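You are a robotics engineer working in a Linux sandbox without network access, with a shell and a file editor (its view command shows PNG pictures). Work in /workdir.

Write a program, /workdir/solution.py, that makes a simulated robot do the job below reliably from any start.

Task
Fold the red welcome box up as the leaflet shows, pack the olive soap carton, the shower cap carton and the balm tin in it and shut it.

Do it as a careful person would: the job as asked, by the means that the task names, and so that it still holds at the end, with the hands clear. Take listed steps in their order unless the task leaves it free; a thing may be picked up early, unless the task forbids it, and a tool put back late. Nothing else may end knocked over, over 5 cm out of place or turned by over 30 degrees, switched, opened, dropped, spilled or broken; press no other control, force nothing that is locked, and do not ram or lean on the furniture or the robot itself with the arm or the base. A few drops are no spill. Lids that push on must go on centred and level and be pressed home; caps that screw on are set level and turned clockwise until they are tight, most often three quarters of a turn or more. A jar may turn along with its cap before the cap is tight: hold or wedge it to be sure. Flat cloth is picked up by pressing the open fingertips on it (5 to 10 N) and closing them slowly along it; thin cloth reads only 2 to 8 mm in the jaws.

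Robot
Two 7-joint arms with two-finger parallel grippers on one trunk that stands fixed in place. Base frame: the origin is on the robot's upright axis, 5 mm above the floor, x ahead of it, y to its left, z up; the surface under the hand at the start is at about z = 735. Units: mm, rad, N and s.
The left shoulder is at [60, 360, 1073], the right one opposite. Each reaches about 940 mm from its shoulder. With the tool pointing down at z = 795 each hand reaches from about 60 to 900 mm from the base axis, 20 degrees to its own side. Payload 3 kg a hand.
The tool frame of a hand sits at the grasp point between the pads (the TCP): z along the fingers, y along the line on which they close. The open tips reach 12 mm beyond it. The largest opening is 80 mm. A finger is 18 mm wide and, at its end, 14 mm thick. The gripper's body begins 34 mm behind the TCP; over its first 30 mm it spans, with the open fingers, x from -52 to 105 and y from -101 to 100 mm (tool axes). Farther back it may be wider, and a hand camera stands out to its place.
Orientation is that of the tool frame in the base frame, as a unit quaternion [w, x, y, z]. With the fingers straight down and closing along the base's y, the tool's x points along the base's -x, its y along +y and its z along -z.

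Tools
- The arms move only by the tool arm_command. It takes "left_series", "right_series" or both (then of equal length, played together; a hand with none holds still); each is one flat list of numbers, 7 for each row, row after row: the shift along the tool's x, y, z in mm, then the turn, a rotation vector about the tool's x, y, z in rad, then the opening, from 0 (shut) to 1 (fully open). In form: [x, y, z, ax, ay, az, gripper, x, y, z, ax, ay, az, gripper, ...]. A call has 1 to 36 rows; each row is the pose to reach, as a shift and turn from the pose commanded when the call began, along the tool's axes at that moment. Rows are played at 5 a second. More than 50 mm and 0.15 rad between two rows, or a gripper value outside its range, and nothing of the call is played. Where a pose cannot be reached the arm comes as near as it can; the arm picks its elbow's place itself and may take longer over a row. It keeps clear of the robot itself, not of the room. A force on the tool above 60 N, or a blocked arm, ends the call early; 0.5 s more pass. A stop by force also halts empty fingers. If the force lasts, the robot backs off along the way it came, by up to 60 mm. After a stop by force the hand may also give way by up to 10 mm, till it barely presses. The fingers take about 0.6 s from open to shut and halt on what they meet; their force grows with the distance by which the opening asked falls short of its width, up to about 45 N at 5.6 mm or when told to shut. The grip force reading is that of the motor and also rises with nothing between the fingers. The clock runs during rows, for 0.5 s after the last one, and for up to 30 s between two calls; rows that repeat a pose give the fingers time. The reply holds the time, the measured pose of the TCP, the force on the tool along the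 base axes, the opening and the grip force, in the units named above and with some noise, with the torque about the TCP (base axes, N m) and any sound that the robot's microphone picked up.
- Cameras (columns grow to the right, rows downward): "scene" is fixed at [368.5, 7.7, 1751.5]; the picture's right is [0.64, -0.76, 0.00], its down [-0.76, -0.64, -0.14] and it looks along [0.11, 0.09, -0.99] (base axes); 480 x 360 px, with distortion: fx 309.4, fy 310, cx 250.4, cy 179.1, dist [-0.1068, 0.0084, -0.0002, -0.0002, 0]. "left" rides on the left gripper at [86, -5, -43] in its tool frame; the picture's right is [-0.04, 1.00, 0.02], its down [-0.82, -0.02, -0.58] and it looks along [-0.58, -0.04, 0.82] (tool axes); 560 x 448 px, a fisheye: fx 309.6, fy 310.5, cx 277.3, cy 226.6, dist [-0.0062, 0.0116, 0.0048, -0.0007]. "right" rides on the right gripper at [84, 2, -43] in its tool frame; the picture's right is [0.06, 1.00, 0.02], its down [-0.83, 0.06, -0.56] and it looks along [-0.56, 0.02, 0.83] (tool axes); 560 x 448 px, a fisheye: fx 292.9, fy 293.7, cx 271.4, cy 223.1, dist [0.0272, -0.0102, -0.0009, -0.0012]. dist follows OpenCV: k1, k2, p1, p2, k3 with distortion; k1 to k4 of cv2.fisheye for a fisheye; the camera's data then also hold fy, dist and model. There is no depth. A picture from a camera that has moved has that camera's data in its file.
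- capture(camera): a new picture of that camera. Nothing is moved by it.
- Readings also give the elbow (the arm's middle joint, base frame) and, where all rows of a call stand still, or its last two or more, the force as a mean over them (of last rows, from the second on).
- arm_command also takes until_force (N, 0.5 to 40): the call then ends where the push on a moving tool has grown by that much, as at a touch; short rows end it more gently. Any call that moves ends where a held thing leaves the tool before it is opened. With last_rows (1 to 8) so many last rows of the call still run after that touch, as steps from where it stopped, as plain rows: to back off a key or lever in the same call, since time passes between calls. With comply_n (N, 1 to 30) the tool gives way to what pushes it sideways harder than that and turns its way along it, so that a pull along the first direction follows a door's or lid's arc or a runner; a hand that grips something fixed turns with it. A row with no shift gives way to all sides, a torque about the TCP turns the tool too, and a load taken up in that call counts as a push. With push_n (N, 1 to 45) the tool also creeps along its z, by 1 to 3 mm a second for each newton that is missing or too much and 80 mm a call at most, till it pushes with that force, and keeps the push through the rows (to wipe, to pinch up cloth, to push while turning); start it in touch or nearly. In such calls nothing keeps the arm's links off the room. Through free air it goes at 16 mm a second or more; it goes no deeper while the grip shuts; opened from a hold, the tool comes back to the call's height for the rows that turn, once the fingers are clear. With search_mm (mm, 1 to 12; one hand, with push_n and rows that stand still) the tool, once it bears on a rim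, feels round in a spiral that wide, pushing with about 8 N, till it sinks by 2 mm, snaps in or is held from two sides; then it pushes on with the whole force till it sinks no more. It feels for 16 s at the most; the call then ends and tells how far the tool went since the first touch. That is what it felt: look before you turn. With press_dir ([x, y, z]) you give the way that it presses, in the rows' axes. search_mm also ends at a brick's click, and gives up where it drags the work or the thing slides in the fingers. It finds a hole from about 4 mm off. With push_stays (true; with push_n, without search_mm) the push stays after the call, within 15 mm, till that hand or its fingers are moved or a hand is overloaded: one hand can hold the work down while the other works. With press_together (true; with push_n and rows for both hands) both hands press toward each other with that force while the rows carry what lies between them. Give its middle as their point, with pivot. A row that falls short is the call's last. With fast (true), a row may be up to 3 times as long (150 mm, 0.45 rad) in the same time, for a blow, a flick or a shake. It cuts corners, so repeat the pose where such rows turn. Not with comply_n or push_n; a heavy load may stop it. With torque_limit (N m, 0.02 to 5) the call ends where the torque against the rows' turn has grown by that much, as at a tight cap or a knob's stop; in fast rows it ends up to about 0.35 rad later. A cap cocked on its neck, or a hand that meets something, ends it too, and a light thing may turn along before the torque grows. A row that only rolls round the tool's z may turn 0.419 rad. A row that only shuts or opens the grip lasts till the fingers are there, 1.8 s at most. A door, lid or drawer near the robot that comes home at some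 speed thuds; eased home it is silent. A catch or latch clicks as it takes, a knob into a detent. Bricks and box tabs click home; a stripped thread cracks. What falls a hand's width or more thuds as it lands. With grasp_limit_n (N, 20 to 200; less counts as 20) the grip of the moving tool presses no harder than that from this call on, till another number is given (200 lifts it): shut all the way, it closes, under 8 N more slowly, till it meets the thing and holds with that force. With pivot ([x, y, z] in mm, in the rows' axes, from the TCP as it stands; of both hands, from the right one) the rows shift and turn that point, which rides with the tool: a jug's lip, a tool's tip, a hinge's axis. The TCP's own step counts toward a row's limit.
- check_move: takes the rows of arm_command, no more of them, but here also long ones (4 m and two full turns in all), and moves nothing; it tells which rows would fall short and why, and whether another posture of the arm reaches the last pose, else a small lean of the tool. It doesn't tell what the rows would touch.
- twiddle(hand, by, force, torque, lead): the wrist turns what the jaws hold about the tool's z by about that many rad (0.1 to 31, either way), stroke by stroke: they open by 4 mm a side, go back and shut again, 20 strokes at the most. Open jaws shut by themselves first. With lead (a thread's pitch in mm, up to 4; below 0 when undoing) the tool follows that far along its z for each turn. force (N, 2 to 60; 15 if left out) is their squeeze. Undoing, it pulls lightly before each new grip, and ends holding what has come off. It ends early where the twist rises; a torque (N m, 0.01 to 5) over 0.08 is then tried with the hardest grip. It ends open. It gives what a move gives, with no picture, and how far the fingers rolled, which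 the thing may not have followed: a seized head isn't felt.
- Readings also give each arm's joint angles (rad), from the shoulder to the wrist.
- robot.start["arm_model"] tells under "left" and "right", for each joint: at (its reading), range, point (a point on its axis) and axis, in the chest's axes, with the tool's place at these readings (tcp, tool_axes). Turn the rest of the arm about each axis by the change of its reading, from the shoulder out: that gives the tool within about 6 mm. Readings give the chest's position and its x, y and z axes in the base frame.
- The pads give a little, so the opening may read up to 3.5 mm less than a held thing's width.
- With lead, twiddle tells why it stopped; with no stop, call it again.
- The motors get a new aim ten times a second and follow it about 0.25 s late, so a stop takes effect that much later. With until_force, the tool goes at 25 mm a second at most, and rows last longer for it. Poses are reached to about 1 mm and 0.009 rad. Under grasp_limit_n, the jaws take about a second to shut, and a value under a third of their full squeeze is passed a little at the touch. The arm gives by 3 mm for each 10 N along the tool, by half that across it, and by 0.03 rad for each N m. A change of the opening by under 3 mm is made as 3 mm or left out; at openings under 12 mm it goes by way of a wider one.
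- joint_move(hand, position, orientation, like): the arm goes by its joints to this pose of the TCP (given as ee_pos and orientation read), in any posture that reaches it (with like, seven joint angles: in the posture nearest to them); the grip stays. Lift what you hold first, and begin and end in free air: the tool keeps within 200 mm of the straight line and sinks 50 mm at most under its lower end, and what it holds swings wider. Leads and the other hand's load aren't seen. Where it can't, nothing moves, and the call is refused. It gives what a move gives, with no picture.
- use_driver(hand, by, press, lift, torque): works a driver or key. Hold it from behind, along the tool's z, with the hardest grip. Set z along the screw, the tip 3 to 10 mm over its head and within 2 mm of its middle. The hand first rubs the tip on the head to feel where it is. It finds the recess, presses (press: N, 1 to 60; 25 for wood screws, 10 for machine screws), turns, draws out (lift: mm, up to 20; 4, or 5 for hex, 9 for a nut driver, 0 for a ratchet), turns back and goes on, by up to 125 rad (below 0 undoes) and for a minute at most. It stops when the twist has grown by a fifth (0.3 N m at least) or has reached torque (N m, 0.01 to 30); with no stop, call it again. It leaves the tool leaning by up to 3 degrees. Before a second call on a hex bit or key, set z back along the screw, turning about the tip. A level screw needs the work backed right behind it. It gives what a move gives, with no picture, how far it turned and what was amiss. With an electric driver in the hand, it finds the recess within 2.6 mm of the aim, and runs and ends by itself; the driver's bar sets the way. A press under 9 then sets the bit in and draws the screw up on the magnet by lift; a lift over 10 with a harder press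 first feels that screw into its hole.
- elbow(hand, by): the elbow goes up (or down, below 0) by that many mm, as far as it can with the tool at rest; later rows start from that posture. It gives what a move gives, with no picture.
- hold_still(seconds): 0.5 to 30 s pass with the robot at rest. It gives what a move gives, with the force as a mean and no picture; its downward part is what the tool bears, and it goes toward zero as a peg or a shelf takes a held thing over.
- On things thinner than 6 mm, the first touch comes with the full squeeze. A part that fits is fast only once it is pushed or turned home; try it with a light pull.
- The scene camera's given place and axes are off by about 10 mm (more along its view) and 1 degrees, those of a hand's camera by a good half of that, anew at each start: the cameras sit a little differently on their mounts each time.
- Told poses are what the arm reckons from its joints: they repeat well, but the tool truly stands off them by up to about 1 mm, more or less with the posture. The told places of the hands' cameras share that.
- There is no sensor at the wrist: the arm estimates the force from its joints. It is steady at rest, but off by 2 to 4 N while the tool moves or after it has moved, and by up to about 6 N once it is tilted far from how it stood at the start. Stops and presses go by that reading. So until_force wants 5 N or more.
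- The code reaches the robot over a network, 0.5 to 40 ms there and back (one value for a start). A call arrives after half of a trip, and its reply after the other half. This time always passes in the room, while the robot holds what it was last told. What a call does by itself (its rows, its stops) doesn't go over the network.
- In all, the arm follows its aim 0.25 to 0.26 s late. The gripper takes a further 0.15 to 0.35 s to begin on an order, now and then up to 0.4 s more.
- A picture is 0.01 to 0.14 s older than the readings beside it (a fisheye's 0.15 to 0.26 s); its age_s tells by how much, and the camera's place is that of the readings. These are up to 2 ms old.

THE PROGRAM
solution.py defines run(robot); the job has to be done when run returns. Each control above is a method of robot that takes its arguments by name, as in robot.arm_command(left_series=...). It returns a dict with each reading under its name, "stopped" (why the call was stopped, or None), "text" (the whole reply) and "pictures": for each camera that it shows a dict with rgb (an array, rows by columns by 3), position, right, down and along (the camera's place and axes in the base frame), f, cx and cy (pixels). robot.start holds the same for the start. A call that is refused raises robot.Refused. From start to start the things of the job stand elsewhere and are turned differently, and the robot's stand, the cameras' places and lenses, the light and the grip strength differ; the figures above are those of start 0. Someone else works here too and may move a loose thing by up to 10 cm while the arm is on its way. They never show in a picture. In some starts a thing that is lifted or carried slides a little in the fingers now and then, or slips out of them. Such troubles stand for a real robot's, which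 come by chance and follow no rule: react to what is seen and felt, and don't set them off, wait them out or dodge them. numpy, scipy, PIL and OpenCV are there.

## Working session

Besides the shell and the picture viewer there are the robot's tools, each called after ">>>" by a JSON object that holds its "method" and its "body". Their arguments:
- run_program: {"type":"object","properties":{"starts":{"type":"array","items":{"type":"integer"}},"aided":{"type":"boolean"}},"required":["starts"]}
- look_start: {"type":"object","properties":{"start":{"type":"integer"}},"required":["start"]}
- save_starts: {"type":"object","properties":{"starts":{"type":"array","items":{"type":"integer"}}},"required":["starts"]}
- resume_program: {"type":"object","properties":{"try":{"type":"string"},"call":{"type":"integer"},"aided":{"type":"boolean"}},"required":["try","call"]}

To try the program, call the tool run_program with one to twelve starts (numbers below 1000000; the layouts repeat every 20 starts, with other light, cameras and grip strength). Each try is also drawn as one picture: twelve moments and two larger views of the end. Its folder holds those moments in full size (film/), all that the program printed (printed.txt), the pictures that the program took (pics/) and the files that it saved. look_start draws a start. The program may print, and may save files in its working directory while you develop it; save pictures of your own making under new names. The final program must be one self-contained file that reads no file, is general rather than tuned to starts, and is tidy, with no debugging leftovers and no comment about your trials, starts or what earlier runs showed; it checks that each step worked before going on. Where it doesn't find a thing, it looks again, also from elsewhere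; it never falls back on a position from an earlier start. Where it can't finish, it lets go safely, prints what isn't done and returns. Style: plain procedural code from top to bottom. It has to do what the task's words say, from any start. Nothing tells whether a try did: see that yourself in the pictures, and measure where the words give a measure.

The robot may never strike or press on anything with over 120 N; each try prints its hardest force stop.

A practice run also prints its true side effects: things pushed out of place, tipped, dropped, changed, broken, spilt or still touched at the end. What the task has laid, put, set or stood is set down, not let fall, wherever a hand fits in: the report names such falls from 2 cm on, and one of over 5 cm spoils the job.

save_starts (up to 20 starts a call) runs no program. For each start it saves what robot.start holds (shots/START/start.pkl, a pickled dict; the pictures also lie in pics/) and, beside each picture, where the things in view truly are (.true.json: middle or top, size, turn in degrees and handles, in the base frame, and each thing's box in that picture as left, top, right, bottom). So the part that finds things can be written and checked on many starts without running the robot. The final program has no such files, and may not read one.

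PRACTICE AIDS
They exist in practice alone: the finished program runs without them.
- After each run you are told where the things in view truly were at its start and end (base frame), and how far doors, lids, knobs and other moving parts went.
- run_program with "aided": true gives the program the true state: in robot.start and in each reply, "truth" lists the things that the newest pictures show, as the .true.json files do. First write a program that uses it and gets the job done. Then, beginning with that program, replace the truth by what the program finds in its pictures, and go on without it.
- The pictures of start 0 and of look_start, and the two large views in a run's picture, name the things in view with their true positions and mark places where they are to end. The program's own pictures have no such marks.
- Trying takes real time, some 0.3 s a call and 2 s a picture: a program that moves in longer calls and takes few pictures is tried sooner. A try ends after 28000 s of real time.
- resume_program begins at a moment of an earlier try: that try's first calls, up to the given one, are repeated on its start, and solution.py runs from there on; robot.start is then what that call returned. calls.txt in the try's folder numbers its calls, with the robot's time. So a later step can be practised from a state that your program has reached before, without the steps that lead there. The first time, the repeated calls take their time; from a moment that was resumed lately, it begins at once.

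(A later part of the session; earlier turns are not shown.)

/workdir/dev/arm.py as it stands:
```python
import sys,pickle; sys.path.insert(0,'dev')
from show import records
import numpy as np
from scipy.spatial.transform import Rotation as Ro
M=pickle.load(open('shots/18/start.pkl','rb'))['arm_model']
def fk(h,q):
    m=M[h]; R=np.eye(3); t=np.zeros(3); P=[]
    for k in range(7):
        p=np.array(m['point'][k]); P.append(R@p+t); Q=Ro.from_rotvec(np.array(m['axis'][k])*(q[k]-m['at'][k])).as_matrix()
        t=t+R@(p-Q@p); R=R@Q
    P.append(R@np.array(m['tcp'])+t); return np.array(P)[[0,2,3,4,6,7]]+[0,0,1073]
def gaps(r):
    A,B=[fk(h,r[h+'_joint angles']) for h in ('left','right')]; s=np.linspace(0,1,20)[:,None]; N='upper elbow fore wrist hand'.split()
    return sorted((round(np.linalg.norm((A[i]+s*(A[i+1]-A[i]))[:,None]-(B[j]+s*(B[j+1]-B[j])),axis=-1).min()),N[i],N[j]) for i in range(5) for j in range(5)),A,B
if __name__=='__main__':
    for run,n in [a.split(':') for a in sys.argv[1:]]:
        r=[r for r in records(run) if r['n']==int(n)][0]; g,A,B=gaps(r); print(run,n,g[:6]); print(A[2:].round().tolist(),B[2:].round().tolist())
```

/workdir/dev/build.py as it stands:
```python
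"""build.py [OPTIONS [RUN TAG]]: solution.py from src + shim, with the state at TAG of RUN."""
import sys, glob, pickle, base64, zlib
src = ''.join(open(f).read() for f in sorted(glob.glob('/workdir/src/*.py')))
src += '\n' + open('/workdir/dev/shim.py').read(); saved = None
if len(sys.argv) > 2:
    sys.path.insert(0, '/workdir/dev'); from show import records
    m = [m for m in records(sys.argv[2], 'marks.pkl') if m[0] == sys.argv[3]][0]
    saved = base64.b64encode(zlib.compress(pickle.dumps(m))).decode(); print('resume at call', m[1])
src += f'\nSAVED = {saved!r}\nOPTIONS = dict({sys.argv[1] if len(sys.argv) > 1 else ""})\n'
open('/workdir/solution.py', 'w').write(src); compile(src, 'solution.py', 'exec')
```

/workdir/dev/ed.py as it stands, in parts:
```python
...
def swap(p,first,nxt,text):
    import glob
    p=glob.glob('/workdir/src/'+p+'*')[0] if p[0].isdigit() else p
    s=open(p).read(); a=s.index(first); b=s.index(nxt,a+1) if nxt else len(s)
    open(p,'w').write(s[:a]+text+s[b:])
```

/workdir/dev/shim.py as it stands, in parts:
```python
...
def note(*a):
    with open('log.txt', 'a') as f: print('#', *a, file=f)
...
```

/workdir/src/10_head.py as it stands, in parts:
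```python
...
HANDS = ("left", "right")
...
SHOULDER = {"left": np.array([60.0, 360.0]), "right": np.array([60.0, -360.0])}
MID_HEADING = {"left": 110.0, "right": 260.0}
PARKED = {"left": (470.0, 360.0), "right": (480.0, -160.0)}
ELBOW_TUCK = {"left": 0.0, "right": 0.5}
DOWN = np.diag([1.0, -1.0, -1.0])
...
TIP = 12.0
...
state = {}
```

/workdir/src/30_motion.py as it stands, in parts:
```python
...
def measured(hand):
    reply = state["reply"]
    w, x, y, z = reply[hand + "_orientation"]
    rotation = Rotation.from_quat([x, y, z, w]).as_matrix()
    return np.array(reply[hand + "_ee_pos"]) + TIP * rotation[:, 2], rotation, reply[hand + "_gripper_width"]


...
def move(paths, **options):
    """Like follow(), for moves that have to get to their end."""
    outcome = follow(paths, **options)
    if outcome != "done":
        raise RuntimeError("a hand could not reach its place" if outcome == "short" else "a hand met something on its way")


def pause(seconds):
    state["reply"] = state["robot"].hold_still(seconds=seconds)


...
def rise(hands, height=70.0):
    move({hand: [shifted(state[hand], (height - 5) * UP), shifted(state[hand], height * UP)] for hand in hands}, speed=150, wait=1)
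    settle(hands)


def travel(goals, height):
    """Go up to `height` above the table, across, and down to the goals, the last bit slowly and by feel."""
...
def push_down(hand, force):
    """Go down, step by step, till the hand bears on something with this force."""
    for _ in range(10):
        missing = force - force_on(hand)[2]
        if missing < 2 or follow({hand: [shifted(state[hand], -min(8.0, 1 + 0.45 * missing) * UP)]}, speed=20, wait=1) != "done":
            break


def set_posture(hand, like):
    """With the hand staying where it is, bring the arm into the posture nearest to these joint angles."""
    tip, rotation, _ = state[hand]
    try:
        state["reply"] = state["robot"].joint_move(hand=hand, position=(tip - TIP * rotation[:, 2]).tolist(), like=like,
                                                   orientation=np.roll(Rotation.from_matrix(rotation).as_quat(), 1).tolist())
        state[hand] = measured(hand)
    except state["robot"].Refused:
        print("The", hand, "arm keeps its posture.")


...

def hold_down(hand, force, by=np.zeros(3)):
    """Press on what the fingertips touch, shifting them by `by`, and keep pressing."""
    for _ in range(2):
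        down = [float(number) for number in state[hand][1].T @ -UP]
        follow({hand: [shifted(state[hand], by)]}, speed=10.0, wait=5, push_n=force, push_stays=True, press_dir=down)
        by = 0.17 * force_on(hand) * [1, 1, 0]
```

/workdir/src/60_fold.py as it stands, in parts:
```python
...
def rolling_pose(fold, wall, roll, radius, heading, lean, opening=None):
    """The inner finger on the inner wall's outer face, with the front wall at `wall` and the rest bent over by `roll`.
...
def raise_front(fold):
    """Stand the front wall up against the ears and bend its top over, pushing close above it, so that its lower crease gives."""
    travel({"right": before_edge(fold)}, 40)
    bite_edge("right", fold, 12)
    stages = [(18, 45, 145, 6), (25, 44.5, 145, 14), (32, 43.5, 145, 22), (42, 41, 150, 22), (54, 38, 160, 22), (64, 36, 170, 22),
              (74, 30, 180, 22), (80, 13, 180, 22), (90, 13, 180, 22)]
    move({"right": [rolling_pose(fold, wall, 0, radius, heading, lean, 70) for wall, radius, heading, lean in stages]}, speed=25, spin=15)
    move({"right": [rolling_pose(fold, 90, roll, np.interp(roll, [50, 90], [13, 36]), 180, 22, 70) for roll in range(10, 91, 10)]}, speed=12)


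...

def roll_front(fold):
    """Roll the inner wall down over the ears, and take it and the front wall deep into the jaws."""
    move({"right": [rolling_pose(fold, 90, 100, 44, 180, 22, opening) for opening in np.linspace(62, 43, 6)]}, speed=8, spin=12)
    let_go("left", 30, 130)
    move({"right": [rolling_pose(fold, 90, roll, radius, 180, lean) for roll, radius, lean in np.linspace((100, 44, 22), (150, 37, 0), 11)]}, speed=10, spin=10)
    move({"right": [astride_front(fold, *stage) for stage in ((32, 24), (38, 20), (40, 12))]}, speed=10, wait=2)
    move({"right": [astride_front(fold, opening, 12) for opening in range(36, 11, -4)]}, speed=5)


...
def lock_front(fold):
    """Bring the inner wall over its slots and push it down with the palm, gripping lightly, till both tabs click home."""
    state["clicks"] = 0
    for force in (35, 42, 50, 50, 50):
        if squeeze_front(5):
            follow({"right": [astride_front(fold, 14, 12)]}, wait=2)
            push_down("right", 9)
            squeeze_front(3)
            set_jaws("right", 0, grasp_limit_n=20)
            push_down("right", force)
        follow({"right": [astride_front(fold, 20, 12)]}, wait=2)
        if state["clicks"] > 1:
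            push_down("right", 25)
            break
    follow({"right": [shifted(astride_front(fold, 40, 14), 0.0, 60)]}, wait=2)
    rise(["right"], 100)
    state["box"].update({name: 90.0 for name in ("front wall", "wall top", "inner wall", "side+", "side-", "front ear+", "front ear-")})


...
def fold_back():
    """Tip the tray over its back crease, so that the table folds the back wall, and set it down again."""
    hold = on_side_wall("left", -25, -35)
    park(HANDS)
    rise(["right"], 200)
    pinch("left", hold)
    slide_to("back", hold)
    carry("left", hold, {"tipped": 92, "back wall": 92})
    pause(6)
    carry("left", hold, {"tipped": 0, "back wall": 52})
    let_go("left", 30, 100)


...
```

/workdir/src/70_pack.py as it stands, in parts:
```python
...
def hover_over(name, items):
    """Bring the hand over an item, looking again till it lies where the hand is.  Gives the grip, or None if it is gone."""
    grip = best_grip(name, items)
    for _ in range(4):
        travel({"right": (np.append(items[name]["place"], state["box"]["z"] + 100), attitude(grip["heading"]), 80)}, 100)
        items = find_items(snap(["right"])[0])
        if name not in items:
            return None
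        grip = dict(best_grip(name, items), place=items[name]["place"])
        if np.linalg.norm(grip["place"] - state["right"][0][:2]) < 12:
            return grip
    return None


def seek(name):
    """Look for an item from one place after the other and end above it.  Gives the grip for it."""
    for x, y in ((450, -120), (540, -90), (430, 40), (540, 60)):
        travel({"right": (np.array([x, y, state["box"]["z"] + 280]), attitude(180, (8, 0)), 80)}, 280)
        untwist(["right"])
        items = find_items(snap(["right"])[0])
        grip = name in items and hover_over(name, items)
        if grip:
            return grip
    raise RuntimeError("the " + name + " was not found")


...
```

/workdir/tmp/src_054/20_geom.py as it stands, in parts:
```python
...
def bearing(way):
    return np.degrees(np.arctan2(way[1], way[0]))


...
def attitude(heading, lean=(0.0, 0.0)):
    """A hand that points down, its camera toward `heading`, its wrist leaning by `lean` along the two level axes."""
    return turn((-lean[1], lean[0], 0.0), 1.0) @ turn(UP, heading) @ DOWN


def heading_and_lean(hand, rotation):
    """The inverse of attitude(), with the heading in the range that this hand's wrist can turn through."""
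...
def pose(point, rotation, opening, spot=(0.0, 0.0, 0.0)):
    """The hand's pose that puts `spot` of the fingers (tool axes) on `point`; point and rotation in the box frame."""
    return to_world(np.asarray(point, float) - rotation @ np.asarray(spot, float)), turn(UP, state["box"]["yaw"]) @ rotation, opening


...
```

```bash
cd /workdir && python3 - <<'E'
import sys; sys.path.insert(0,'dev'); from ed import *
swap('30','def set_posture','def hold_down','''def usual_posture(hand, goal):
    """Rough joint angles for a pose.  Where the right arm reaches far, its elbow is tucked in, off the room's walls."""
    way = goal[0][:2] - SHOULDER[hand]
    swing, tuck = bearing(way), np.interp(np.linalg.norm(way), [450, 580], [0, ELBOW_TUCK[hand]])
    return np.radians([swing + tuck, 6, -tuck, 120, 0, 50, swing + 180 - heading_and_lean(hand, goal[1])[0]])


def swing_to(hand, goal):
    """Go to a pose in free air by the joints, into the usual posture."""
    tip, rotation, _ = goal
    try:
        state["reply"] = state["robot"].joint_move(hand=hand, position=(tip - TIP * rotation[:, 2]).tolist(), like=usual_posture(hand, goal).tolist(),
                                                   orientation=np.roll(Rotation.from_matrix(rotation).as_quat(), 1).tolist())
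        state[hand] = measured(hand)
    except state["robot"].Refused:
        note('refused')
        travel({hand: goal}, 0)
    if state["reply"]["stopped"]:
        raise RuntimeError("a hand met something on its way")


def untwist(hands):
    """Bring arms whose joints have wandered back into their usual posture."""
    for hand in hands:
        if np.abs(state["reply"][hand + "_joint angles"] - usual_posture(hand, state[hand]))[[0, 2, 4]].max() > 0.4:
            swing_to(hand, state[hand])


def park():
    """Take the open hands up to their own sides."""
    goals = {hand: (np.append(PARKED[hand], state["box"]["z"] + 270), attitude(180), 80) for hand in HANDS}
    swing_to("right", goals["right"])
    travel(goals, 270)
    untwist(["left"])


''')
sub('10','"right": (480.0, -160.0)','"right": (450.0, -235.0)','"right": 0.5}','"right": 30.0}')
sub('60','park(HANDS)','park()','    rise(["right"], 200)\n','')
sub('80','park(HANDS)','park()')
sub('70','park(HANDS)','park()','''travel({"right": (np.array([x, y, state["box"]["z"] + 280]), attitude(180, (8, 0)), 80)}, 280)
        untwist(["right"])''','''swing_to("right", (np.array([x, y, state["box"]["z"] + 280]), attitude(180, (8, 0)), 80))''',
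'''travel({"right": (np.append(items[name]["place"], state["box"]["z"] + 100), attitude(grip["heading"]), 80)}, 100)''','''swing_to("right", (np.append(items[name]["place"], state["box"]["z"] + 100), attitude(grip["heading"]), 80))''')
E
G=1 python3 dev/show.py 059_start48 fold_front | cut -c1-230 | head -40; G=1 python3 dev/show.py 059_start47 fold_front | cut -c1-230 | head -40
```

```text
== fold_front
121 t259 R(-160.2,-140.7,148.3)F(1,0,-1)w70.0 box(0,3,0,0) S+72 S-80 FE+86 FE-86 BE+87 BE-86
122 t263 L(86.4,50.6,80.5)F(1,-2,0)w43.8 box(-1,3,0,0)
123 t264 L(86.7,50.9,61.2)F(2,-2,2) box(0,3,0,0)
124 t266 L(87.0,34.2,28.9)F(3,-2,0)
125 t268 L(86.7,34.3,29.1)F(2,-2,-1)w2.8 S+90
126 t272 L(83.9,6.6,29.4)F(3,-2,1) box(-2,40,-41,0)
127 t275 R(-0.6,-225.8,25.6)F(1,0,1) box(0,2,0,0)
128 t276 R(0.1,-225.9,6.3)F(-2,1,0)
129 t279 R(-0.4,-225.5,-0.8)F(1,-1,2) STOP 
130 t281 R(-1.0,-214.3,-0.7)F(0,-4,1) box(1,4,0,0)
131 t284 R(-0.8,-210.2,21.0)F(-1,-6,1)w69.4 box(1,5,0,0) FW7 WT5 IW5
132 t288 R(-0.5,-184.0,70.7)F(0,0,0)w70.0 box(0,2,0,0) WT-1 IW-0
133 t289 R(-0.2,-226.3,27.3)F(1,1,1)
134 t291 R(-0.7,-225.9,6.9)F(1,0,1)
135 t293 R(-0.7,-225.8,-0.7)F(-1,0,2) STOP 
136 t295 R(-1.0,-213.8,-0.4)F(0,-3,0) box(0,3,0,0) [R.f+~IW:-4]
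137 t298 R(-0.8,-208.8,21.8)F(-1,-3,0) box(1,4,0,0) FW16 WT3 IW2 [R.f+~IW:-3]
138 t305 R(28.1,-107.9,54.9)F(0,-1,1) box(0,3,0,0) FE+90 FE-90 FW90 WT5 IW4
139 t310 l(88.0,37.4,29.1)F(3,8,-1) R(30.4,-71.3,48.5)F(-3,-12,9)w68.9 box(0,7,-1,0) FE+121 FE-99 FW92 WT48 IW22
140 t314 R(28.5,-44.0,42.7)F(-1,-3,3)w44.0 box(0,4,-1,0) S-83 FE+94 FE-95 FW91 IW51 [L.body~R.body:19]
141 t316 L(87.2,33.7,29.0)F(4,-1,-3)w29.8 box(0,5,0,0) S+89 [L.body~R.body:16]
142 t318 L(87.1,94.0,144.5)F(3,0,-1) box(0,6,0,0)
143 t323 R(28.8,-49.9,31.8)F(-1,1,8)w26.4 box(-1,6,0,0) S+85 S-85 FE+90 FE-90 FW89 WT44 IW100
144 t327 R(27.8,-43.1,13.1)F(0,2,2)w35.0 box(-1,9,0,0) WT40 IW107 [R.body~FE+:6 R.body~FW:7 R.body~IW:1 R.cam~FE-:5 R.cam~WT:0 R.cam~IW:0]
145 t328 R(28.3,-47.4,13.1)F(0,1,2)w28.2 box(-1,7,0,0) S-86 IW113 [R.body~FE+:6 R.body~FW:7 R.body~WT:1 R.body~IW:1 R.cam~FE-:5 R.cam~WT:0 R.cam~IW:1] STOP stopped in row 6 (right hand): the held thing left the tool;
146 t331 R(28.6,-58.6,11.6)F(1,2,0)w12.7 box(0,3,0,0) S+87 S-87 FW90 WT53 IW121 [R.body~FE+:5 R.body~WT:0 R.body~IW:2 R.cam~S-:7 R.cam~FE-:5 R.cam~FW:5 R.cam~WT:-0 R.cam~IW:1] STOP stopped in row 8 (right hand): the held thing lef
147 t332 R(28.5,-58.9,11.4)F(0,2,0)w8.9 box(-1,5,0,0) WT57 IW122 [R.body~FE+:6 R.body~FW:6 R.body~WT:1 R.body~IW:2 R.cam~S-:7 R.cam~FW:5 R.cam~WT:0 R.cam~IW:2]
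148 t333 R(28.4,-57.4,11.8)F(1,2,1)w14.4 box(-1,4,0,0) WT52 IW120 [R.body~FW:6 R.body~IW:2 R.cam~S-:7 R.cam~FE-:5 R.cam~FW:5 R.cam~WT:-0 R.cam~IW:1]
149 t334 R(29.0,-57.5,10.5)F(-2,0,7) [R.body~FW:5 R.body~WT:-1 R.body~IW:0 R.cam~S-:6 R.cam~FE-:3 R.cam~FW:3 R.cam~WT:-2 R.cam~IW:-1]
150 t336 R(29.0,-58.5,9.8)F(-3,0,6)w8.9 box(0,6,0,0) WT58 IW122 [R.body~FE+:4 R.body~FW:4 R.body~WT:-1 R.body~IW:1 R.cam~S-:5 R.cam~FE-:3 R.cam~FW:3 R.cam~WT:-2 R.cam~IW:-1]
151 t338 R(28.9,-58.1,9.7)F(0,-1,6) box(0,6,-1,0) [R.body~FE+:4 R.body~FW:4 R.body~WT:-1 R.body~IW:1 R.cam~S-:5 R.cam~FE-:3 R.cam~FW:3 R.cam~WT:-2 R.cam~IW:-1]
152 t339 R(29.1,-57.9,9.6)F(-8,-3,20) WT59 IW120 [R.body~FE+:4 R.body~FW:4 R.body~WT:-1 R.body~IW:0 R.cam~S-:5 R.cam~FE-:2 R.cam~WT:-2 R.cam~IW:-1]
153 t340 R(29.8,-57.9,9.5)F(-18,-5,37) WT60 [R.body~FW:4 R.body~WT:-1 R.cam~S-:5 R.cam~WT:-3 R.cam~IW:-2]
154 t341 R(28.7,-53.8,11.4)F(-1,1,0)w20.4 box(-1,5,0,0) FW89 WT52 IW113 [R.body~FE+:6 R.body~FW:6 R.body~WT:0 R.body~IW:1 R.cam~S-:6 R.cam~FE-:4 R.cam~FW:4 R.cam~WT:-1 R.cam~IW:-0]
155 t343 R(28.7,-54.1,11.1)F(-1,1,0)w8.9 box(-2,10,0,0) FW91 WT58 IW122 [R.body~FE+:5 R.body~WT:1 R.body~IW:2 R.cam~S-:7 R.cam~FE-:4 R.cam~FW:4 R.cam~WT:-0 R.cam~IW:1]
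156 t344 R(28.8,-57.4,10.9)F(0,0,0)w14.2 box(-1,4,-1,0) WT55 IW118 [R.body~FE+:5 R.body~FW:5 R.body~WT:-0 R.body~IW:1 R.cam~S-:6 R.cam~FE-:4 R.cam~FW:4 R.cam~WT:-1 R.cam~IW:-0]
157 t345 R(29.4,-57.2,10.1)F(0,-2,6) [R.body~FE+:4 R.body~FW:4 R.body~WT:-1 R.body~IW:0 R.cam~S-:6 R.cam~FE-:2 R.cam~FW:2 R.cam~WT:-3 R.cam~IW:-2]
158 t346 R(29.5,-57.2,10.0)F(-3,-3,10) [R.body~FE+:4 R.body~FW:4 R.body~WT:-1 R.body~IW:-0 R.cam~S-:6 R.cam~FE-:2 R.cam~FW:2 R.cam~WT:-3 R.cam~IW:-2]
159 t348 R(29.6,-57.5,9.7)F(-4,-1,11)w8.9 box(-1,6,0,0) WT59 IW121 [R.body~FE+:4 R.body~FW:4 R.body~WT:-1 R.body~IW:0 R.cam~S-:6 R.cam~FE-:2 R.cam~FW:2 R.cam~WT:-3 R.cam~IW:-2]
== fold_front
122 t254 R(-158.6,-140.8,148.6)F(0,-3,-2)w69.6 box(1,1,0,0) S+70 S-80 FE+87 FE-87 BE+88 BE-87
123 t258 L(86.1,51.2,80.2)F(-1,1,0)w44.0
124 t259 L(86.1,51.1,60.8)F(1,0,0)
125 t261 L(86.6,34.0,28.8)F(0,-1,0) [L.body~BE+:2]
126 t264 L(86.4,34.1,30.2)F(0,-1,0)w2.8 box(0,1,0,0) S+90
127 t268 L(81.4,17.2,29.4)F(0,-2,8) box(0,62,-50,0)
128 t272 l(86.8,34.4,29.3)F(-1,-1,8) R(-0.7,-227.1,26.9)F(0,-2,0) box(0,1,0,0)
129 t273 l(86.8,34.4,29.3)F(0,-3,8) R(-1.3,-226.8,6.8)F(1,0,-1)
130 t275 R(-1.6,-226.8,0.6)F(1,0,1) STOP 
131 t277 R(-1.0,-214.9,0.5)F(1,-6,0)w69.2 box(0,3,0,0)
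132 t280 R(-1.0,-210.8,21.4)F(0,-6,-2) box(1,4,0,0) FW7 WT5 IW4
133 t284 R(-0.1,-186.2,71.7)F(1,-4,0) box(1,2,0,0) FW32 WT12 IW10
134 t285 R(-1.0,-227.3,26.9)F(2,0,-2)w69.6 box(0,1,0,0) FW10 WT0 IW0
135 t287 R(-0.7,-226.5,6.3)F(2,-1,-1)
136 t289 R(-0.7,-226.7,0.5)F(1,-2,-1) STOP 
137 t291 R(-1.0,-214.8,1.1)F(0,-8,1)w68.9 box(1,4,0,0) [R.f+~IW:-3]
138 t294 R(-0.9,-209.3,21.8)F(0,-6,0) box(1,3,0,0) FW18 WT4 IW3 [R.f+~IW:-4]
139 t300 R(27.9,-109.2,54.4)F(1,-3,-2) box(0,2,0,0) FE+90 FE-90 FW90 WT5
140 t306 l(88.8,40.8,29.3)F(3,15,0) R(29.9,-72.8,47.1)F(-2,-18,7)w68.2 box(1,9,-1,0) S-82 FE+121 FE-100 FW92 WT56 IW16
141 t310 R(29.1,-45.7,44.8)F(0,-9,4)w42.1 box(-1,5,-1,0) S-88 FE+103 FE-103 WT74 IW21 [L.block~R.body:19]
142 t313 L(86.6,34.4,30.8)F(0,-1,2)w29.8 box(-2,8,-1,0) FE+100 WT76 [L.body~R.body:16]
143 t314 L(86.5,94.7,144.9)F(1,-3,0) box(-3,8,-1,0) S+88 FE+94 FE-101 FW91 WT78 IW19
144 t319 R(27.8,-50.4,31.6)F(-1,0,9)w25.8 box(-3,4,-1,0) S+90 S-90 FE+93 FE-93 WT98 IW43
145 t323 R(27.2,-43.4,13.8)F(2,1,3)w40.0 box(-3,5,0,0) FE+91 FE-91 IW45 [R.body~FW:7 R.body~WT:6 R.body~IW:7 R.cam~S-:7 R.cam~FW:7 R.cam~WT:5 R.cam~IW:7]
146 t327 R(27.0,-57.7,14.0)F(1,0,3)w13.4 box(-4,3,1,0) S+88 S-88 FE+90 FE-90 FW89 WT71 IW103 [R.body~FE+:7 R.body~FW:7 R.body~WT:3 R.body~IW:5 R.cam~FE-:7 R.cam~FW:7 R.cam~WT:4]
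147 t328 R(26.5,-58.5,14.0)F(2,-1,2)w9.2 box(-4,4,0,0) IW109 [R.body~FE+:8 R.body~FW:7 R.body~IW:5 R.cam~FE-:8 R.cam~FW:7 R.cam~WT:4 R.cam~IW:5]
148 t329 R(26.9,-57.3,12.2)F(1,-1,-1)w14.1 WT70 [R.body~FE+:6 R.body~FW:5 R.body~WT:2 R.cam~S-:8 R.cam~FE-:6 R.cam~FW:5 R.cam~WT:2 R.cam~IW:3]
149 t330 R(27.1,-56.8,10.0)F(0,-2,5) [R.body~FW:3 R.body~WT:-1 R.body~IW:1 R.cam~S-:6 R.cam~FE-:3 R.cam~FW:3 R.cam~WT:-1 R.cam~IW:1]
150 t331 R(27.9,-56.7,10.1)F(-1,-2,11) box(-3,4,0,0) [R.body~FE+:4 R.body~FW:3 R.body~WT:-0 R.body~IW:1 R.cam~S-:6 R.cam~FE-:3 R.cam~FW:3 R.cam~WT:-1 R.cam~IW:0]
151 t333 R(28.6,-56.6,10.0)F(1,-1,8)w9.1 box(-2,6,0,0) WT72 [R.body~FE+:4 R.body~FW:3 R.body~WT:-0 R.body~IW:1 R.cam~S-:5 R.cam~FE-:2 R.cam~FW:2 R.cam~WT:-1 R.cam~IW:0]
152 t334 R(28.4,-56.5,9.9)F(2,-1,10) box(-3,6,0,0) [R.body~FW:3 R.body~WT:-0 R.body~IW:1 R.cam~S-:6 R.cam~FE-:3 R.cam~FW:2 R.cam~WT:-1 R.cam~IW:0]
153 t335 R(28.6,-56.4,9.6)F(-5,-5,27) box(-2,6,0,0) WT75 IW105 [R.body~FE+:3 R.body~FW:3 R.body~WT:-0 R.body~IW:1 R.cam~S-:5 R.cam~FE-:2 R.cam~FW:2 R.cam~WT:-1 R.cam~IW:0]
154 t336 R(29.8,-55.9,8.9)F(-7,-6,35) box(-1,7,0,0) WT81 IW100 [R.body~FE+:3 R.body~WT:-0 R.body~IW:1 R.cam~S-:5 R.cam~FE-:2 R.cam~FW:1 R.cam~WT:-1 R.cam~IW:0] | heard: click, click
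155 t337 R(26.4,-54.4,11.9)F(1,-1,0)w20.3 box(-3,8,0,0) IW98 [R.body~FW:5 R.body~WT:3 R.cam~S-:6 R.cam~FE-:5 R.cam~FW:5 R.cam~WT:2 R.cam~IW:4]
156 t338 R(27.4,-53.9,9.0)F(0,-1,10) [R.body~FE+:3 R.body~FW:2 R.body~WT:-0 R.body~IW:1 R.cam~S-:4 R.cam~FE-:2 R.cam~FW:1 R.cam~WT:-1 R.cam~IW:0]
157 t339 R(28.7,-52.4,7.9)F(-3,-1,24) box(-1,8,0,0) S+89 S-89 FW90 WT89 IW90 [R.body~FW:1 R.body~WT:-0 R.body~IW:1 R.cam~S-:3 R.cam~FE-:1 R.cam~FW:-0 R.cam~WT:-2 R.cam~IW:-0]
158 t340 R(26.4,-44.8,14.2)F(-1,-1,0)w60.3 box(-2,13,0,0) FW89 [R.body~WT:6 R.body~IW:7 R.cam~FW:8 R.cam~WT:6 R.cam~IW:7]
159 t342 R(27.8,-45.0,114.8)F(0,-2,-2) [L.block~R.body:28]
160 t345 L(130.4,95.1,171.3)F(-2,0,-1)w79.9 R(-141.4,-32.7,171.5)F(1,0,0)w79.9
```

```bash
cd /workdir && python3 - <<'E'
import sys; sys.path.insert(0,'dev'); from ed import *
sub('60','for force in (35, 42, 50, 50, 50):','for loose, gripped in ((9, 35), (25, 42), (35, 45), (35, 45), (20, 45)):','push_down("right", 9)','push_down("right", loose)','push_down("right", force)','push_down("right", gripped)')
E
python3 dev/build.py "until='fold_flap',tolerate=0" 059_start48 fold_front
```

```text
resume at call 120
```

>>> {"method": "resume_program", "body": {"try": "059_start48", "call": 120, "aided": true}}

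```text
start 48: the program ran to its end; ended at 404 s after 81 calls; force stops 0; side effects: none; picture: runs/061_start48/film.png
truly, at the start (base frame, mm): red welcome box middle [686.0, 209.0, 741.0], turned 158.0 degrees; olive soap carton middle [622.0, -186.0, 754.0], turned -103.0 degrees; red welcome box inside top [685.0, 207.0, 742.0], turned 158.0 degrees; shower cap carton middle [533.0, -172.0, 752.0], turned 102.0 degrees; balm tin middle [707.0, -176.0, 752.0], turned -24.0 degrees; red welcome box right front ear middle [618.0, 337.0, 741.0], turned to -0.0 degrees (shut 90.0, open 0.0); toiletries tray middle [617.0, -174.0, 745.0], turned -102.0 degrees; red welcome box right side middle [582.0, 252.0, 741.0], turned to -0.0 degrees (shut 90.0, open 0.0); red welcome box front wall middle [721.0, 294.0, 741.0], turned to -0.0 degrees (shut 90.0, open 0.0); red welcome box wall top middle [732.0, 321.0, 741.0], turned to -0.0 degrees (shut 90.0, open 0.0); red welcome box inner wall middle [743.0, 347.0, 741.0], turned to -0.0 degrees (shut 90.0, open 0.0); red welcome box right back ear middle [547.0, 167.0, 741.0], turned to 0.0 degrees (shut 90.0, open 0.0); red welcome box lid flap middle [586.0, -33.0, 741.0], turned to 0.0 degrees (shut 90.0, open 0.0); fire extinguisher middle [764.0, -517.0, 906.0], turned 167.0 degrees; red welcome box back wall middle [651.0, 124.0, 741.0], turned to -0.0 degrees (shut 90.0, open 0.0); red welcome box right lid wing middle [523.0, 79.0, 741.0], turned to 0.0 degrees (shut 90.0, open 0.0)
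truly, at the end (base frame, mm): red welcome box middle [597.0, 158.0, 741.0], turned 27.0 degrees; olive soap carton middle [622.0, -186.0, 754.0], turned -103.0 degrees; red welcome box inside top [597.0, 159.0, 742.0], turned 27.0 degrees; shower cap carton middle [533.0, -172.0, 752.0], turned 102.0 degrees; balm tin middle [707.0, -176.0, 752.0], turned -24.0 degrees; red welcome box left side middle [516.0, 117.0, 766.0], turned to 80.3 degrees (shut 90.0, open 0.0); red welcome box right back ear middle [624.0, 245.0, 771.0], turned to 85.7 degrees (shut 90.0, open 0.0); red welcome box right side middle [678.0, 199.0, 766.0], turned to 80.6 degrees (shut 90.0, open 0.0); red welcome box left front ear middle [572.0, 70.0, 771.0], turned to 82.8 degrees (shut 90.0, open 0.0); red welcome box left back ear middle [512.0, 188.0, 771.0], turned to 85.2 degrees (shut 90.0, open 0.0); red welcome box inner wall middle [631.0, 92.0, 796.0], turned to 69.9 degrees (shut 90.0, open 0.0); red welcome box right front ear middle [683.0, 126.0, 771.0], turned to 82.7 degrees (shut 90.0, open 0.0); red welcome box right lid wing middle [605.0, 366.0, 741.0], turned to 0.4 degrees (shut 90.0, open 0.0); red welcome box wall top middle [642.0, 71.0, 785.0], turned to 39.5 degrees (shut 90.0, open 0.0); red welcome box back wall middle [556.0, 240.0, 741.0], turned to -0.0 degrees (shut 90.0, open 0.0); red welcome box front wall middle [635.0, 84.0, 761.0], turned to 51.9 degrees (shut 90.0, open 0.0)
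truly, parts that move: red welcome box right front ear turns from 90 (shut) to 0 (open) degrees: -0 at the start, -1.5 to 151.1 on the way, 82.7 at the end; red welcome box right side turns from 90 (shut) to 0 (open) degrees: -0 at the start, -0 to 135.1 on the way, 80.6 at the end; red welcome box front wall turns from 90 (shut) to 0 (open) degrees: -0 at the start, -0 to 91.7 on the way, 51.9 at the end; red welcome box wall top turns from 90 (shut) to 0 (open) degrees: -0 at the start, -0.3 to 72.5 on the way, 39.5 at the end; red welcome box inner wall turns from 90 (shut) to 0 (open) degrees: -0 at the start, -0.1 to 122 on the way, 69.9 at the end; red welcome box right back ear turns from 90 (shut) to 0 (open) degrees: 0 at the start, -1.5 to 152.5 on the way, 85.7 at the end; red welcome box lid flap turns from 90 (shut) to 0 (open) degrees: 0 at the start, 0 to 0 on the way, 0 at the end; red welcome box back wall turns from 90 (shut) to 0 (open) degrees: -0 at the start, -0.9 to 0.3 on the way, -0 at the end
Not yet done: fold and lock the front wall
```

```bash
cd /workdir && python3 dev/show.py 061 138-200 | cut -c1-150; python3 dev/elb.py 061
```

```text
== fold_front
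138 t304 R(28.2,-108.5,54.1)F(1,-1,1)w69.8 box(0,2,0,0) S+90 S-80 FE+90 FE-90 BE+87 BE-86 FW90 WT5 IW4
139 t309 l(87.8,37.2,28.8)F(4,8,-2)w2.8 R(30.5,-72.2,48.6)F(0,-13,10)w68.9 box(0,6,0,0) S-81 FE+122 FE-99 FW92 WT48 IW21
140 t314 R(28.5,-44.5,43.0)F(-2,-4,2)w43.8 box(-1,3,0,0) S-83 FE+94 FE-95 FW91 WT49 IW50
141 t315 L(87.1,33.9,28.9)F(3,1,0)w29.8 box(0,4,0,0)
142 t317 L(87.0,94.8,143.4)F(1,-1,-1) box(-1,5,0,0) S+89
143 t321 R(28.5,-47.5,35.2)F(-1,0,2)w32.6 S+86 S-84 FE+90 FE-91 FW89 WT45 IW83 STOP stopped in row 13 (right hand): the held thing left the tool
144 t324 R(29.7,-51.2,28.5)F(-1,2,4)w25.7 S-86 FE-89 IW103
145 t327 R(29.4,-45.4,11.9)F(1,-1,4)w38.9 box(-1,4,0,0) WT41 IW102
146 t330 R(28.9,-59.0,10.8)F(0,0,0)w13.2 box(-2,3,0,0) S+87 S-87 FW90 WT52 IW121
147 t332 R(28.8,-58.5,10.6)F(0,0,0)w8.9 box(-2,5,0,0) WT57
148 t333 R(28.9,-58.0,11.4)F(0,0,1)w14.7 box(-2,3,0,0) WT51
149 t334 R(29.4,-57.8,10.4)F(-3,-1,8) box(-1,3,0,0)
150 t335 R(29.6,-59.3,9.9)F(-2,-2,8)w8.9 box(0,5,-1,0) WT57
151 t336 R(29.5,-59.0,9.8)F(-3,-2,8) box(-1,5,-1,0) WT59
152 t337 R(29.6,-59.0,9.7)F(-9,-4,21) IW120
153 t338 R(30.0,-58.9,9.5)F(-16,-6,33) WT60
154 t340 R(28.4,-54.8,11.1)F(0,2,0)w20.4 box(-2,4,-1,0) WT52 IW113
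155 t341 R(28.4,-55.3,10.9)F(-1,1,1)w8.9 box(-2,9,0,0) WT58 IW122
156 t342 R(28.5,-58.0,11.2)F(1,1,1)w14.3 box(-2,4,-1,0) WT54 IW119
157 t344 R(29.5,-57.7,10.2)F(-8,-2,14) WT55 IW118
158 t345 R(29.9,-57.4,9.8)F(-12,-3,24)w15.1 WT60 IW112
159 t346 R(30.1,-58.3,9.2)F(-9,-4,23)w9.0 box(-2,5,0,0) WT63 IW116
160 t347 R(30.2,-58.0,9.1)F(-10,-3,22)
161 t349 R(30.5,-58.0,9.0)F(-16,-4,34) WT65 IW115
162 t350 R(30.7,-58.1,8.9)F(-20,-5,43) box(-2,6,0,0) WT67 IW113
163 t351 R(28.6,-55.4,10.9)F(-1,2,0)w19.9 box(-2,3,0,0) FW89 WT57 IW109
164 t353 R(28.6,-55.5,10.8)F(-1,1,1)w8.9 box(-2,8,0,0) FW90 WT59 IW120
165 t354 R(29.1,-57.5,11.2)F(0,2,2)w14.3 box(-2,4,0,0) WT56 IW117
166 t355 R(29.6,-57.5,9.9)F(-7,1,14) WT58 IW115
167 t356 R(30.0,-57.1,9.2)F(-12,-1,26)w15.1 box(-2,4,-1,0) WT65 IW108
168 t358 R(30.4,-56.9,8.7)F(-16,-2,35)w15.6 box(-1,4,-1,0) WT70 IW102
169 t359 R(30.9,-58.1,8.5)F(-10,-2,34)w13.3 FW90 IW104
170 t361 R(31.3,-58.3,9.3)F(0,3,2)w20.4 box(0,5,-1,0) WT64 IW108
171 t363 R(31.2,-58.5,9.1)F(0,2,1)w9.1 box(-1,5,-1,0) IW115
172 t364 R(31.0,-58.5,9.2)F(0,1,0)
173 t365 R(31.5,-58.5,8.8)F(-22,-6,47) box(0,5,-1,0) WT68 IW112
174 t367 R(29.1,-54.9,11.6)F(0,2,0)w19.9 box(-2,4,0,0) WT59 IW107
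175 t369 R(29.0,-54.9,10.9)F(1,1,0)w9.0 box(-2,9,0,0) WT61 IW118
176 t370 R(29.2,-58.1,11.0)F(0,1,0)w14.3 box(-2,3,0,0) WT59 IW114
177 t371 R(29.7,-58.0,9.7)F(-4,0,13)w14.6 WT61 IW112
178 t372 R(30.3,-57.8,8.9)F(-12,-1,25) WT67 IW106
179 t373 R(30.6,-57.6,8.5)F(-18,-3,35)w15.7 box(-1,3,0,0) S+88 S-88 WT71 IW101
180 t375 R(30.6,-58.6,8.6)F(-16,-4,35)w13.8 IW103
181 t377 R(31.7,-58.3,9.4)F(1,3,3)w21.4 box(0,4,-1,0) WT64 IW107
182 t379 R(31.4,-58.6,9.3)F(1,0,2)w9.1 box(0,5,-1,0) WT65 IW115
183 t380 R(31.3,-58.5,9.3)F(-2,2,3)
184 t381 R(31.6,-58.6,8.9)F(-18,-5,48) WT68 IW112
185 t383 R(28.9,-55.0,11.4)F(0,1,1)w19.9 box(0,4,0,0) WT60 IW106
186 t385 R(29.0,-55.4,11.2)F(0,1,1)w9.0 box(-1,8,0,0) WT62 IW118
187 t386 R(29.3,-58.0,11.3)F(0,2,1)w14.4 box(0,3,0,0) BE+86 WT59 IW114
188 t387 R(30.0,-58.0,9.5)F(-5,-1,12)w14.6 box(-1,3,0,0) WT62 IW111
189 t388 R(30.2,-57.8,9.2)F(-10,-2,19) box(0,3,0,0) WT65 IW107
190 t390 R(30.4,-58.7,8.8)F(-9,-2,18)w9.1 box(0,5,0,0) WT69 IW111
191 t391 R(30.5,-58.7,8.8)F(-9,-2,18)
192 t392 R(30.7,-58.6,8.6)F(-13,-3,33)
193 t394 R(30.9,-58.6,8.5)F(-22,-5,45) WT72 IW108
194 t395 R(28.7,-54.7,11.2)F(-1,1,0)w18.1 box(-1,5,0,0) WT61
195 t396 R(28.8,-44.5,13.3)F(1,0,0)w60.2 box(-2,9,0,0) S+85 S-85 FE+85 FE-85 FW63 WT40 IW72
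196 t398 R(28.9,-44.7,113.4)F(0,1,0) box(4,9,2,0) S+81 S-80 FE+83 FE-83 FW52 IW70
197 t401 L(141.2,71.1,169.5)F(4,-3,0)w79.8 R(-147.8,-5.6,169.7)F(-1,1,0)w80.0
198 t403
199 t404
061_start48  (107, 'hand', 'hand', 'fold_front', 141)
```

```bash
cd /workdir && python3 - <<'E'
import sys; sys.path.insert(0,'dev'); from ed import *
sub('60','''    move({"right": [rolling_pose(fold, 90, roll, np.interp(roll, [50, 90], [13, 36]), 180, 22, 70) for roll in range(10, 91, 10)]}, speed=12)
''','''

def crease_wall_top(fold):
    """Bend the top of the front wall over, pressing so close to it that its outer crease gives and not the inner one."""
    move({"right": [rolling_pose(fold, 90, roll, np.interp(roll, [40, 80], [13, 19]), 180, 22, 70) for roll in range(10, 91, 10)]}, speed=12)
    push_down("right", 24)
    pause(4)
    move({"right": [rolling_pose(fold, 90, roll, radius, 180, 22, 70) for roll, radius in ((60, 22), (68, 42), (90, 44))]}, speed=25)
''','Stand the front wall up against the ears and bend its top over, pushing close above it, so that its lower crease gives.','Stand the front wall up against the ears.','    roll_front(fold)\n    lock','    crease_wall_top(fold)\n    roll_front(fold)\n    lock',
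'((9, 35), (25, 42), (35, 45), (35, 45), (20, 45))','((9, 35), (15, 42), (20, 45), (20, 45), (15, 45))')
E
python3 dev/build.py "until='fold_flap',tolerate=0,chunk=4" 059_start48 fold_front
```

```text
resume at call 120
```

>>> {"method": "resume_program", "body": {"try": "059_start48", "call": 120, "aided": true}}

```text
start 48: the program ran to its end; ended at 561 s after 206 calls; force stops 0; side effects: none; picture: runs/062_start48/film.png
truly, at the start (base frame, mm): red welcome box middle [686.0, 209.0, 741.0], turned 158.0 degrees; olive soap carton middle [622.0, -186.0, 754.0], turned -103.0 degrees; red welcome box inside top [685.0, 207.0, 742.0], turned 158.0 degrees; shower cap carton middle [533.0, -172.0, 752.0], turned 102.0 degrees; balm tin middle [707.0, -176.0, 752.0], turned -24.0 degrees; red welcome box right front ear middle [618.0, 337.0, 741.0], turned to -0.0 degrees (shut 90.0, open 0.0); toiletries tray middle [617.0, -174.0, 745.0], turned -102.0 degrees; red welcome box right side middle [582.0, 252.0, 741.0], turned to -0.0 degrees (shut 90.0, open 0.0); red welcome box front wall middle [721.0, 294.0, 741.0], turned to -0.0 degrees (shut 90.0, open 0.0); red welcome box wall top middle [732.0, 321.0, 741.0], turned to -0.0 degrees (shut 90.0, open 0.0); red welcome box inner wall middle [743.0, 347.0, 741.0], turned to -0.0 degrees (shut 90.0, open 0.0); red welcome box right back ear middle [547.0, 167.0, 741.0], turned to 0.0 degrees (shut 90.0, open 0.0); red welcome box lid flap middle [586.0, -33.0, 741.0], turned to 0.0 degrees (shut 90.0, open 0.0); fire extinguisher middle [764.0, -517.0, 906.0], turned 167.0 degrees; red welcome box back wall middle [651.0, 124.0, 741.0], turned to -0.0 degrees (shut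 90.0, open 0.0); red welcome box right lid wing middle [523.0, 79.0, 741.0], turned to 0.0 degrees (shut 90.0, open 0.0)
truly, at the end (base frame, mm): red welcome box middle [745.0, 73.0, 782.0], turned 70.0 degrees; olive soap carton middle [622.0, -186.0, 754.0], turned -103.0 degrees; red welcome box inside top [743.0, 74.0, 783.0], turned 70.0 degrees; shower cap carton middle [533.0, -172.0, 752.0], turned 102.0 degrees; balm tin middle [707.0, -176.0, 752.0], turned -24.0 degrees; red welcome box left side middle [701.0, -4.0, 802.0], turned to 89.1 degrees (shut 90.0, open 0.0); red welcome box right lid wing middle [622.0, 224.0, 741.0], turned to 0.4 degrees (shut 90.0, open 0.0); red welcome box left lid wing middle [553.0, 34.0, 741.0], turned to 0.0 degrees (shut 90.0, open 0.0); red welcome box right side middle [759.0, 160.0, 802.0], turned to 89.9 degrees (shut 90.0, open 0.0); red welcome box left back ear middle [662.0, 41.0, 762.0], turned to 85.2 degrees (shut 90.0, open 0.0); red welcome box right back ear middle [702.0, 150.0, 762.0], turned to 86.0 degrees (shut 90.0, open 0.0); red welcome box wall top middle [762.0, 67.0, 862.0], turned to 88.9 degrees (shut 90.0, open 0.0); red welcome box inner wall middle [774.0, 63.0, 840.0], turned to 90.3 degrees (shut 90.0, open 0.0); red welcome box lid flap middle [524.0, 152.0, 760.0], turned to 65.8 degrees (shut 90.0, open 0.0); red welcome box front wall middle [779.0, 61.0, 844.0], turned to 89.4 degrees (shut 90.0, open 0.0); red welcome box lid middle [590.0, 128.0, 741.0], turned to -0.2 degrees (shut 90.0, open 0.0)
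truly, parts that move: red welcome box right front ear turns from 90 (shut) to 0 (open) degrees: -0 at the start, -0 to 118 on the way, 89.6 at the end; red welcome box right side turns from 90 (shut) to 0 (open) degrees: -0 at the start, -0 to 90.3 on the way, 89.9 at the end; red welcome box front wall turns from 90 (shut) to 0 (open) degrees: -0 at the start, -0 to 91.6 on the way, 89.4 at the end; red welcome box wall top turns from 90 (shut) to 0 (open) degrees: -0 at the start, -1 to 97.4 on the way, 88.9 at the end; red welcome box inner wall turns from 90 (shut) to 0 (open) degrees: -0 at the start, -0.6 to 110.1 on the way, 90.3 at the end; red welcome box right back ear turns from 90 (shut) to 0 (open) degrees: 0 at the start, 0 to 89.5 on the way, 86 at the end; red welcome box lid flap turns from 90 (shut) to 0 (open) degrees: 0 at the start, -0.5 to 115.5 on the way, 65.8 at the end; red welcome box back wall turns from 90 (shut) to 0 (open) degrees: -0 at the start, -0.5 to 89.1 on the way, 38.9 at the end
```

```bash
cd /workdir && python3 dev/show.py 062 fold_front | sed -n '/FW90/,$p' | cut -c1-130 | head -60; python3 dev/elb.py 062
```

```text
168 t320 R(27.8,-108.2,54.2)F(0,-1,0) FE+90 FE-91 FW90
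169 t321 R(28.1,-103.9,54.2)F(-2,-4,0)w69.4 box(0,4,0,0) FE+94 WT10 IW6
170 t323 l(87.6,35.8,28.9)F(3,6,-2) R(28.4,-98.5,52.4)F(-2,-6,4) FE+109 FE-95 WT17 IW10
171 t324 l(87.7,36.3,28.8)F(3,7,-2) R(28.2,-91.9,49.0)F(-1,-9,2) box(0,5,0,0) FE+113 FE-96 WT35
172 t325 l(87.7,36.8,28.5)F(3,8,-2) R(28.0,-87.4,46.4)F(-2,-10,3) box(0,6,0,0) FE+116 FE-98 FW92 WT46
173 t326 l(87.8,37.0,28.5)F(3,7,-2) R(28.1,-86.3,45.2)F(-3,-10,5) WT47 IW12
174 t327 l(87.8,37.1,28.7)F(2,9,-3) R(28.4,-85.7,43.8)F(-8,-10,16)w69.5 WT50
175 t328 l(87.8,37.0,28.7)F(4,9,-2) R(28.8,-85.0,42.7)F(-11,-11,23) S-82 FE+118 FE-100 WT53 IW11
176 t333 l(87.9,37.0,28.7)F(5,8,-1) r(29.3,-84.6,42.0)F(-8,-9,22) box(1,6,0,0) S-83 FE+117 FE-101 WT62 IW6
177 t334 R(28.0,-84.4,47.5)F(0,-3,0) box(-1,4,0,0) FE+108 FE-98 WT55
178 t336 R(28.1,-71.4,54.3)F(0,-3,2) box(-1,3,0,0) S-82 FE+102 IW7
179 t337 R(28.2,-59.6,50.8)F(-2,-4,5) FE+109 WT56 IW18
180 t338 R(29.0,-57.4,46.3)F(0,-4,5) box(0,4,0,0) S-83 IW26
181 t339 R(28.6,-52.7,42.5)F(0,-3,7)w61.7 box(-1,3,0,0) FE+101 WT58 IW34
182 t340 R(28.4,-47.8,41.0)F(0,0,3)w54.7 S-86 FE+90 FW90 WT65 IW31
183 t342 R(28.2,-44.1,41.9)F(-1,0,4)w47.4 box(-1,2,0,0) FE-96 WT67 IW29
184 t343 R(28.5,-43.8,41.5)F(0,-3,2)w44.5 box(-1,4,0,0) IW31
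185 t345 L(86.8,34.1,29.1)F(2,-2,0)w29.8 box(-1,6,0,0) S+88 IW30
186 t346 L(85.5,73.5,106.0)F(1,-2,0)
187 t347 L(86.4,94.1,144.2)F(2,-2,-1)
188 t349 R(28.0,-43.2,39.5)F(-2,0,4)w41.4 box(-1,5,0,0) S-87 FE-95 WT74 IW31
189 t351 R(28.2,-44.5,35.9)F(1,1,5)w38.6 S-88 FE-93 WT81 IW34
190 t352 R(28.4,-46.6,33.6)F(-2,2,6)w34.5 FE-91 FW89 WT85 IW39
191 t354 R(28.2,-48.8,31.3)F(-2,1,6)w30.2 S-89 WT92 IW42
192 t355 R(28.3,-50.7,29.5)F(0,-1,2)w24.8 box(-1,6,0,0) S+90 FE-90 WT96 IW48 STOP stopped in row 4 (right hand): the held thing le
193 t356 R(28.5,-51.1,28.4)F(-2,1,6)w24.5 WT97 IW50
194 t358 R(28.4,-47.3,23.0)F(1,1,4)w37.8 WT96 IW43
195 t359 R(28.2,-44.4,14.9)F(0,3,3)w40.9 IW45
196 t361 R(28.7,-43.7,11.4)F(0,2,3) IW47
197 t362 R(28.7,-48.3,11.2)F(0,1,1)w30.9 box(-1,5,0,0) IW56
198 t364 R(28.4,-52.3,11.8)F(-1,2,2)w24.3 box(-1,4,0,0) IW64
199 t366 R(28.6,-54.9,13.0)F(-3,3,4)w20.2 box(-1,3,0,0) S+89 WT85 IW79
200 t367 R(28.7,-57.4,12.8)F(0,3,4)w18.1 box(-1,1,0,0) FW90 WT78 IW88
201 t368 R(28.8,-57.8,12.8)F(0,3,4) IW89
202 t370 R(28.4,-58.0,11.4)F(1,3,2)w25.0 box(0,-1,0,0) FW88 WT81 IW81
203 t371 R(29.2,-59.1,12.4)F(-2,-1,4)w12.9 box(0,2,0,0) S-88 FE+91 FW90 WT69 IW104
204 t372 R(28.3,-58.4,11.1)F(-1,1,1)w19.7 box(0,4,0,0) FE+90 IW109
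205 t374 R(28.2,-58.6,11.1)F(-1,0,1)w9.2 box(0,5,0,0) IW110
206 t376 R(28.4,-57.9,11.0)F(0,0,1)w14.2 box(1,6,0,0) IW109
207 t377 R(28.7,-57.6,8.7)F(-3,1,5)
208 t378 R(29.2,-57.4,8.6)F(-6,0,10)
209 t379 R(29.0,-57.1,8.7)F(-8,0,12)w9.1 box(1,7,-1,0) IW110
210 t380 R(29.0,-57.1,8.6)F(-1,1,9) box(1,7,0,0) WT70
211 t381 R(29.0,-57.0,8.4)F(-10,-1,23) WT72 IW108
212 t382 R(29.4,-57.0,8.1)F(-16,-3,33) WT75 IW106
213 t384 R(28.7,-54.0,11.1)F(1,0,0)w20.4 box(0,7,0,0) IW104
214 t385 R(28.7,-54.0,10.9)F(1,0,0)w9.3 box(0,10,0,0) WT76
215 t386 R(28.7,-57.3,10.9)F(0,2,1)w14.3 box(0,8,0,0)
216 t387 R(29.2,-56.7,7.4)F(-4,1,8) WT81 IW98 | heard: click, click
217 t388 R(29.2,-56.5,7.3)F(-5,2,14)
218 t390 R(29.2,-55.7,7.6)F(-5,3,14)w9.3 WT82
219 t391 R(29.4,-55.7,7.5)F(-5,3,14)
220 t392 R(29.5,-55.7,7.4)F(-13,1,29)
221 t393 R(29.8,-55.7,7.3)F(-21,-1,41) WT84 IW96
222 t394 R(28.4,-54.6,11.2)F(1,1,1)w20.4 box(-1,8,0,0) FW90 IW95
223 t395 R(29.1,-54.5,7.2)F(-2,0,6)
224 t396 R(29.4,-53.3,6.6)F(-9,-1,20) FW90 WT88 IW91
225 t397 R(29.6,-53.3,6.5)F(-13,-2,25) S-89
226 t398 R(28.7,-44.4,12.9)F(0,1,1)w60.4 FW89
227 t400 R(28.4,-44.6,108.2)F(-1,2,-1)
062_start48  (105, 'hand', 'hand', 'fold_front', 185)
```

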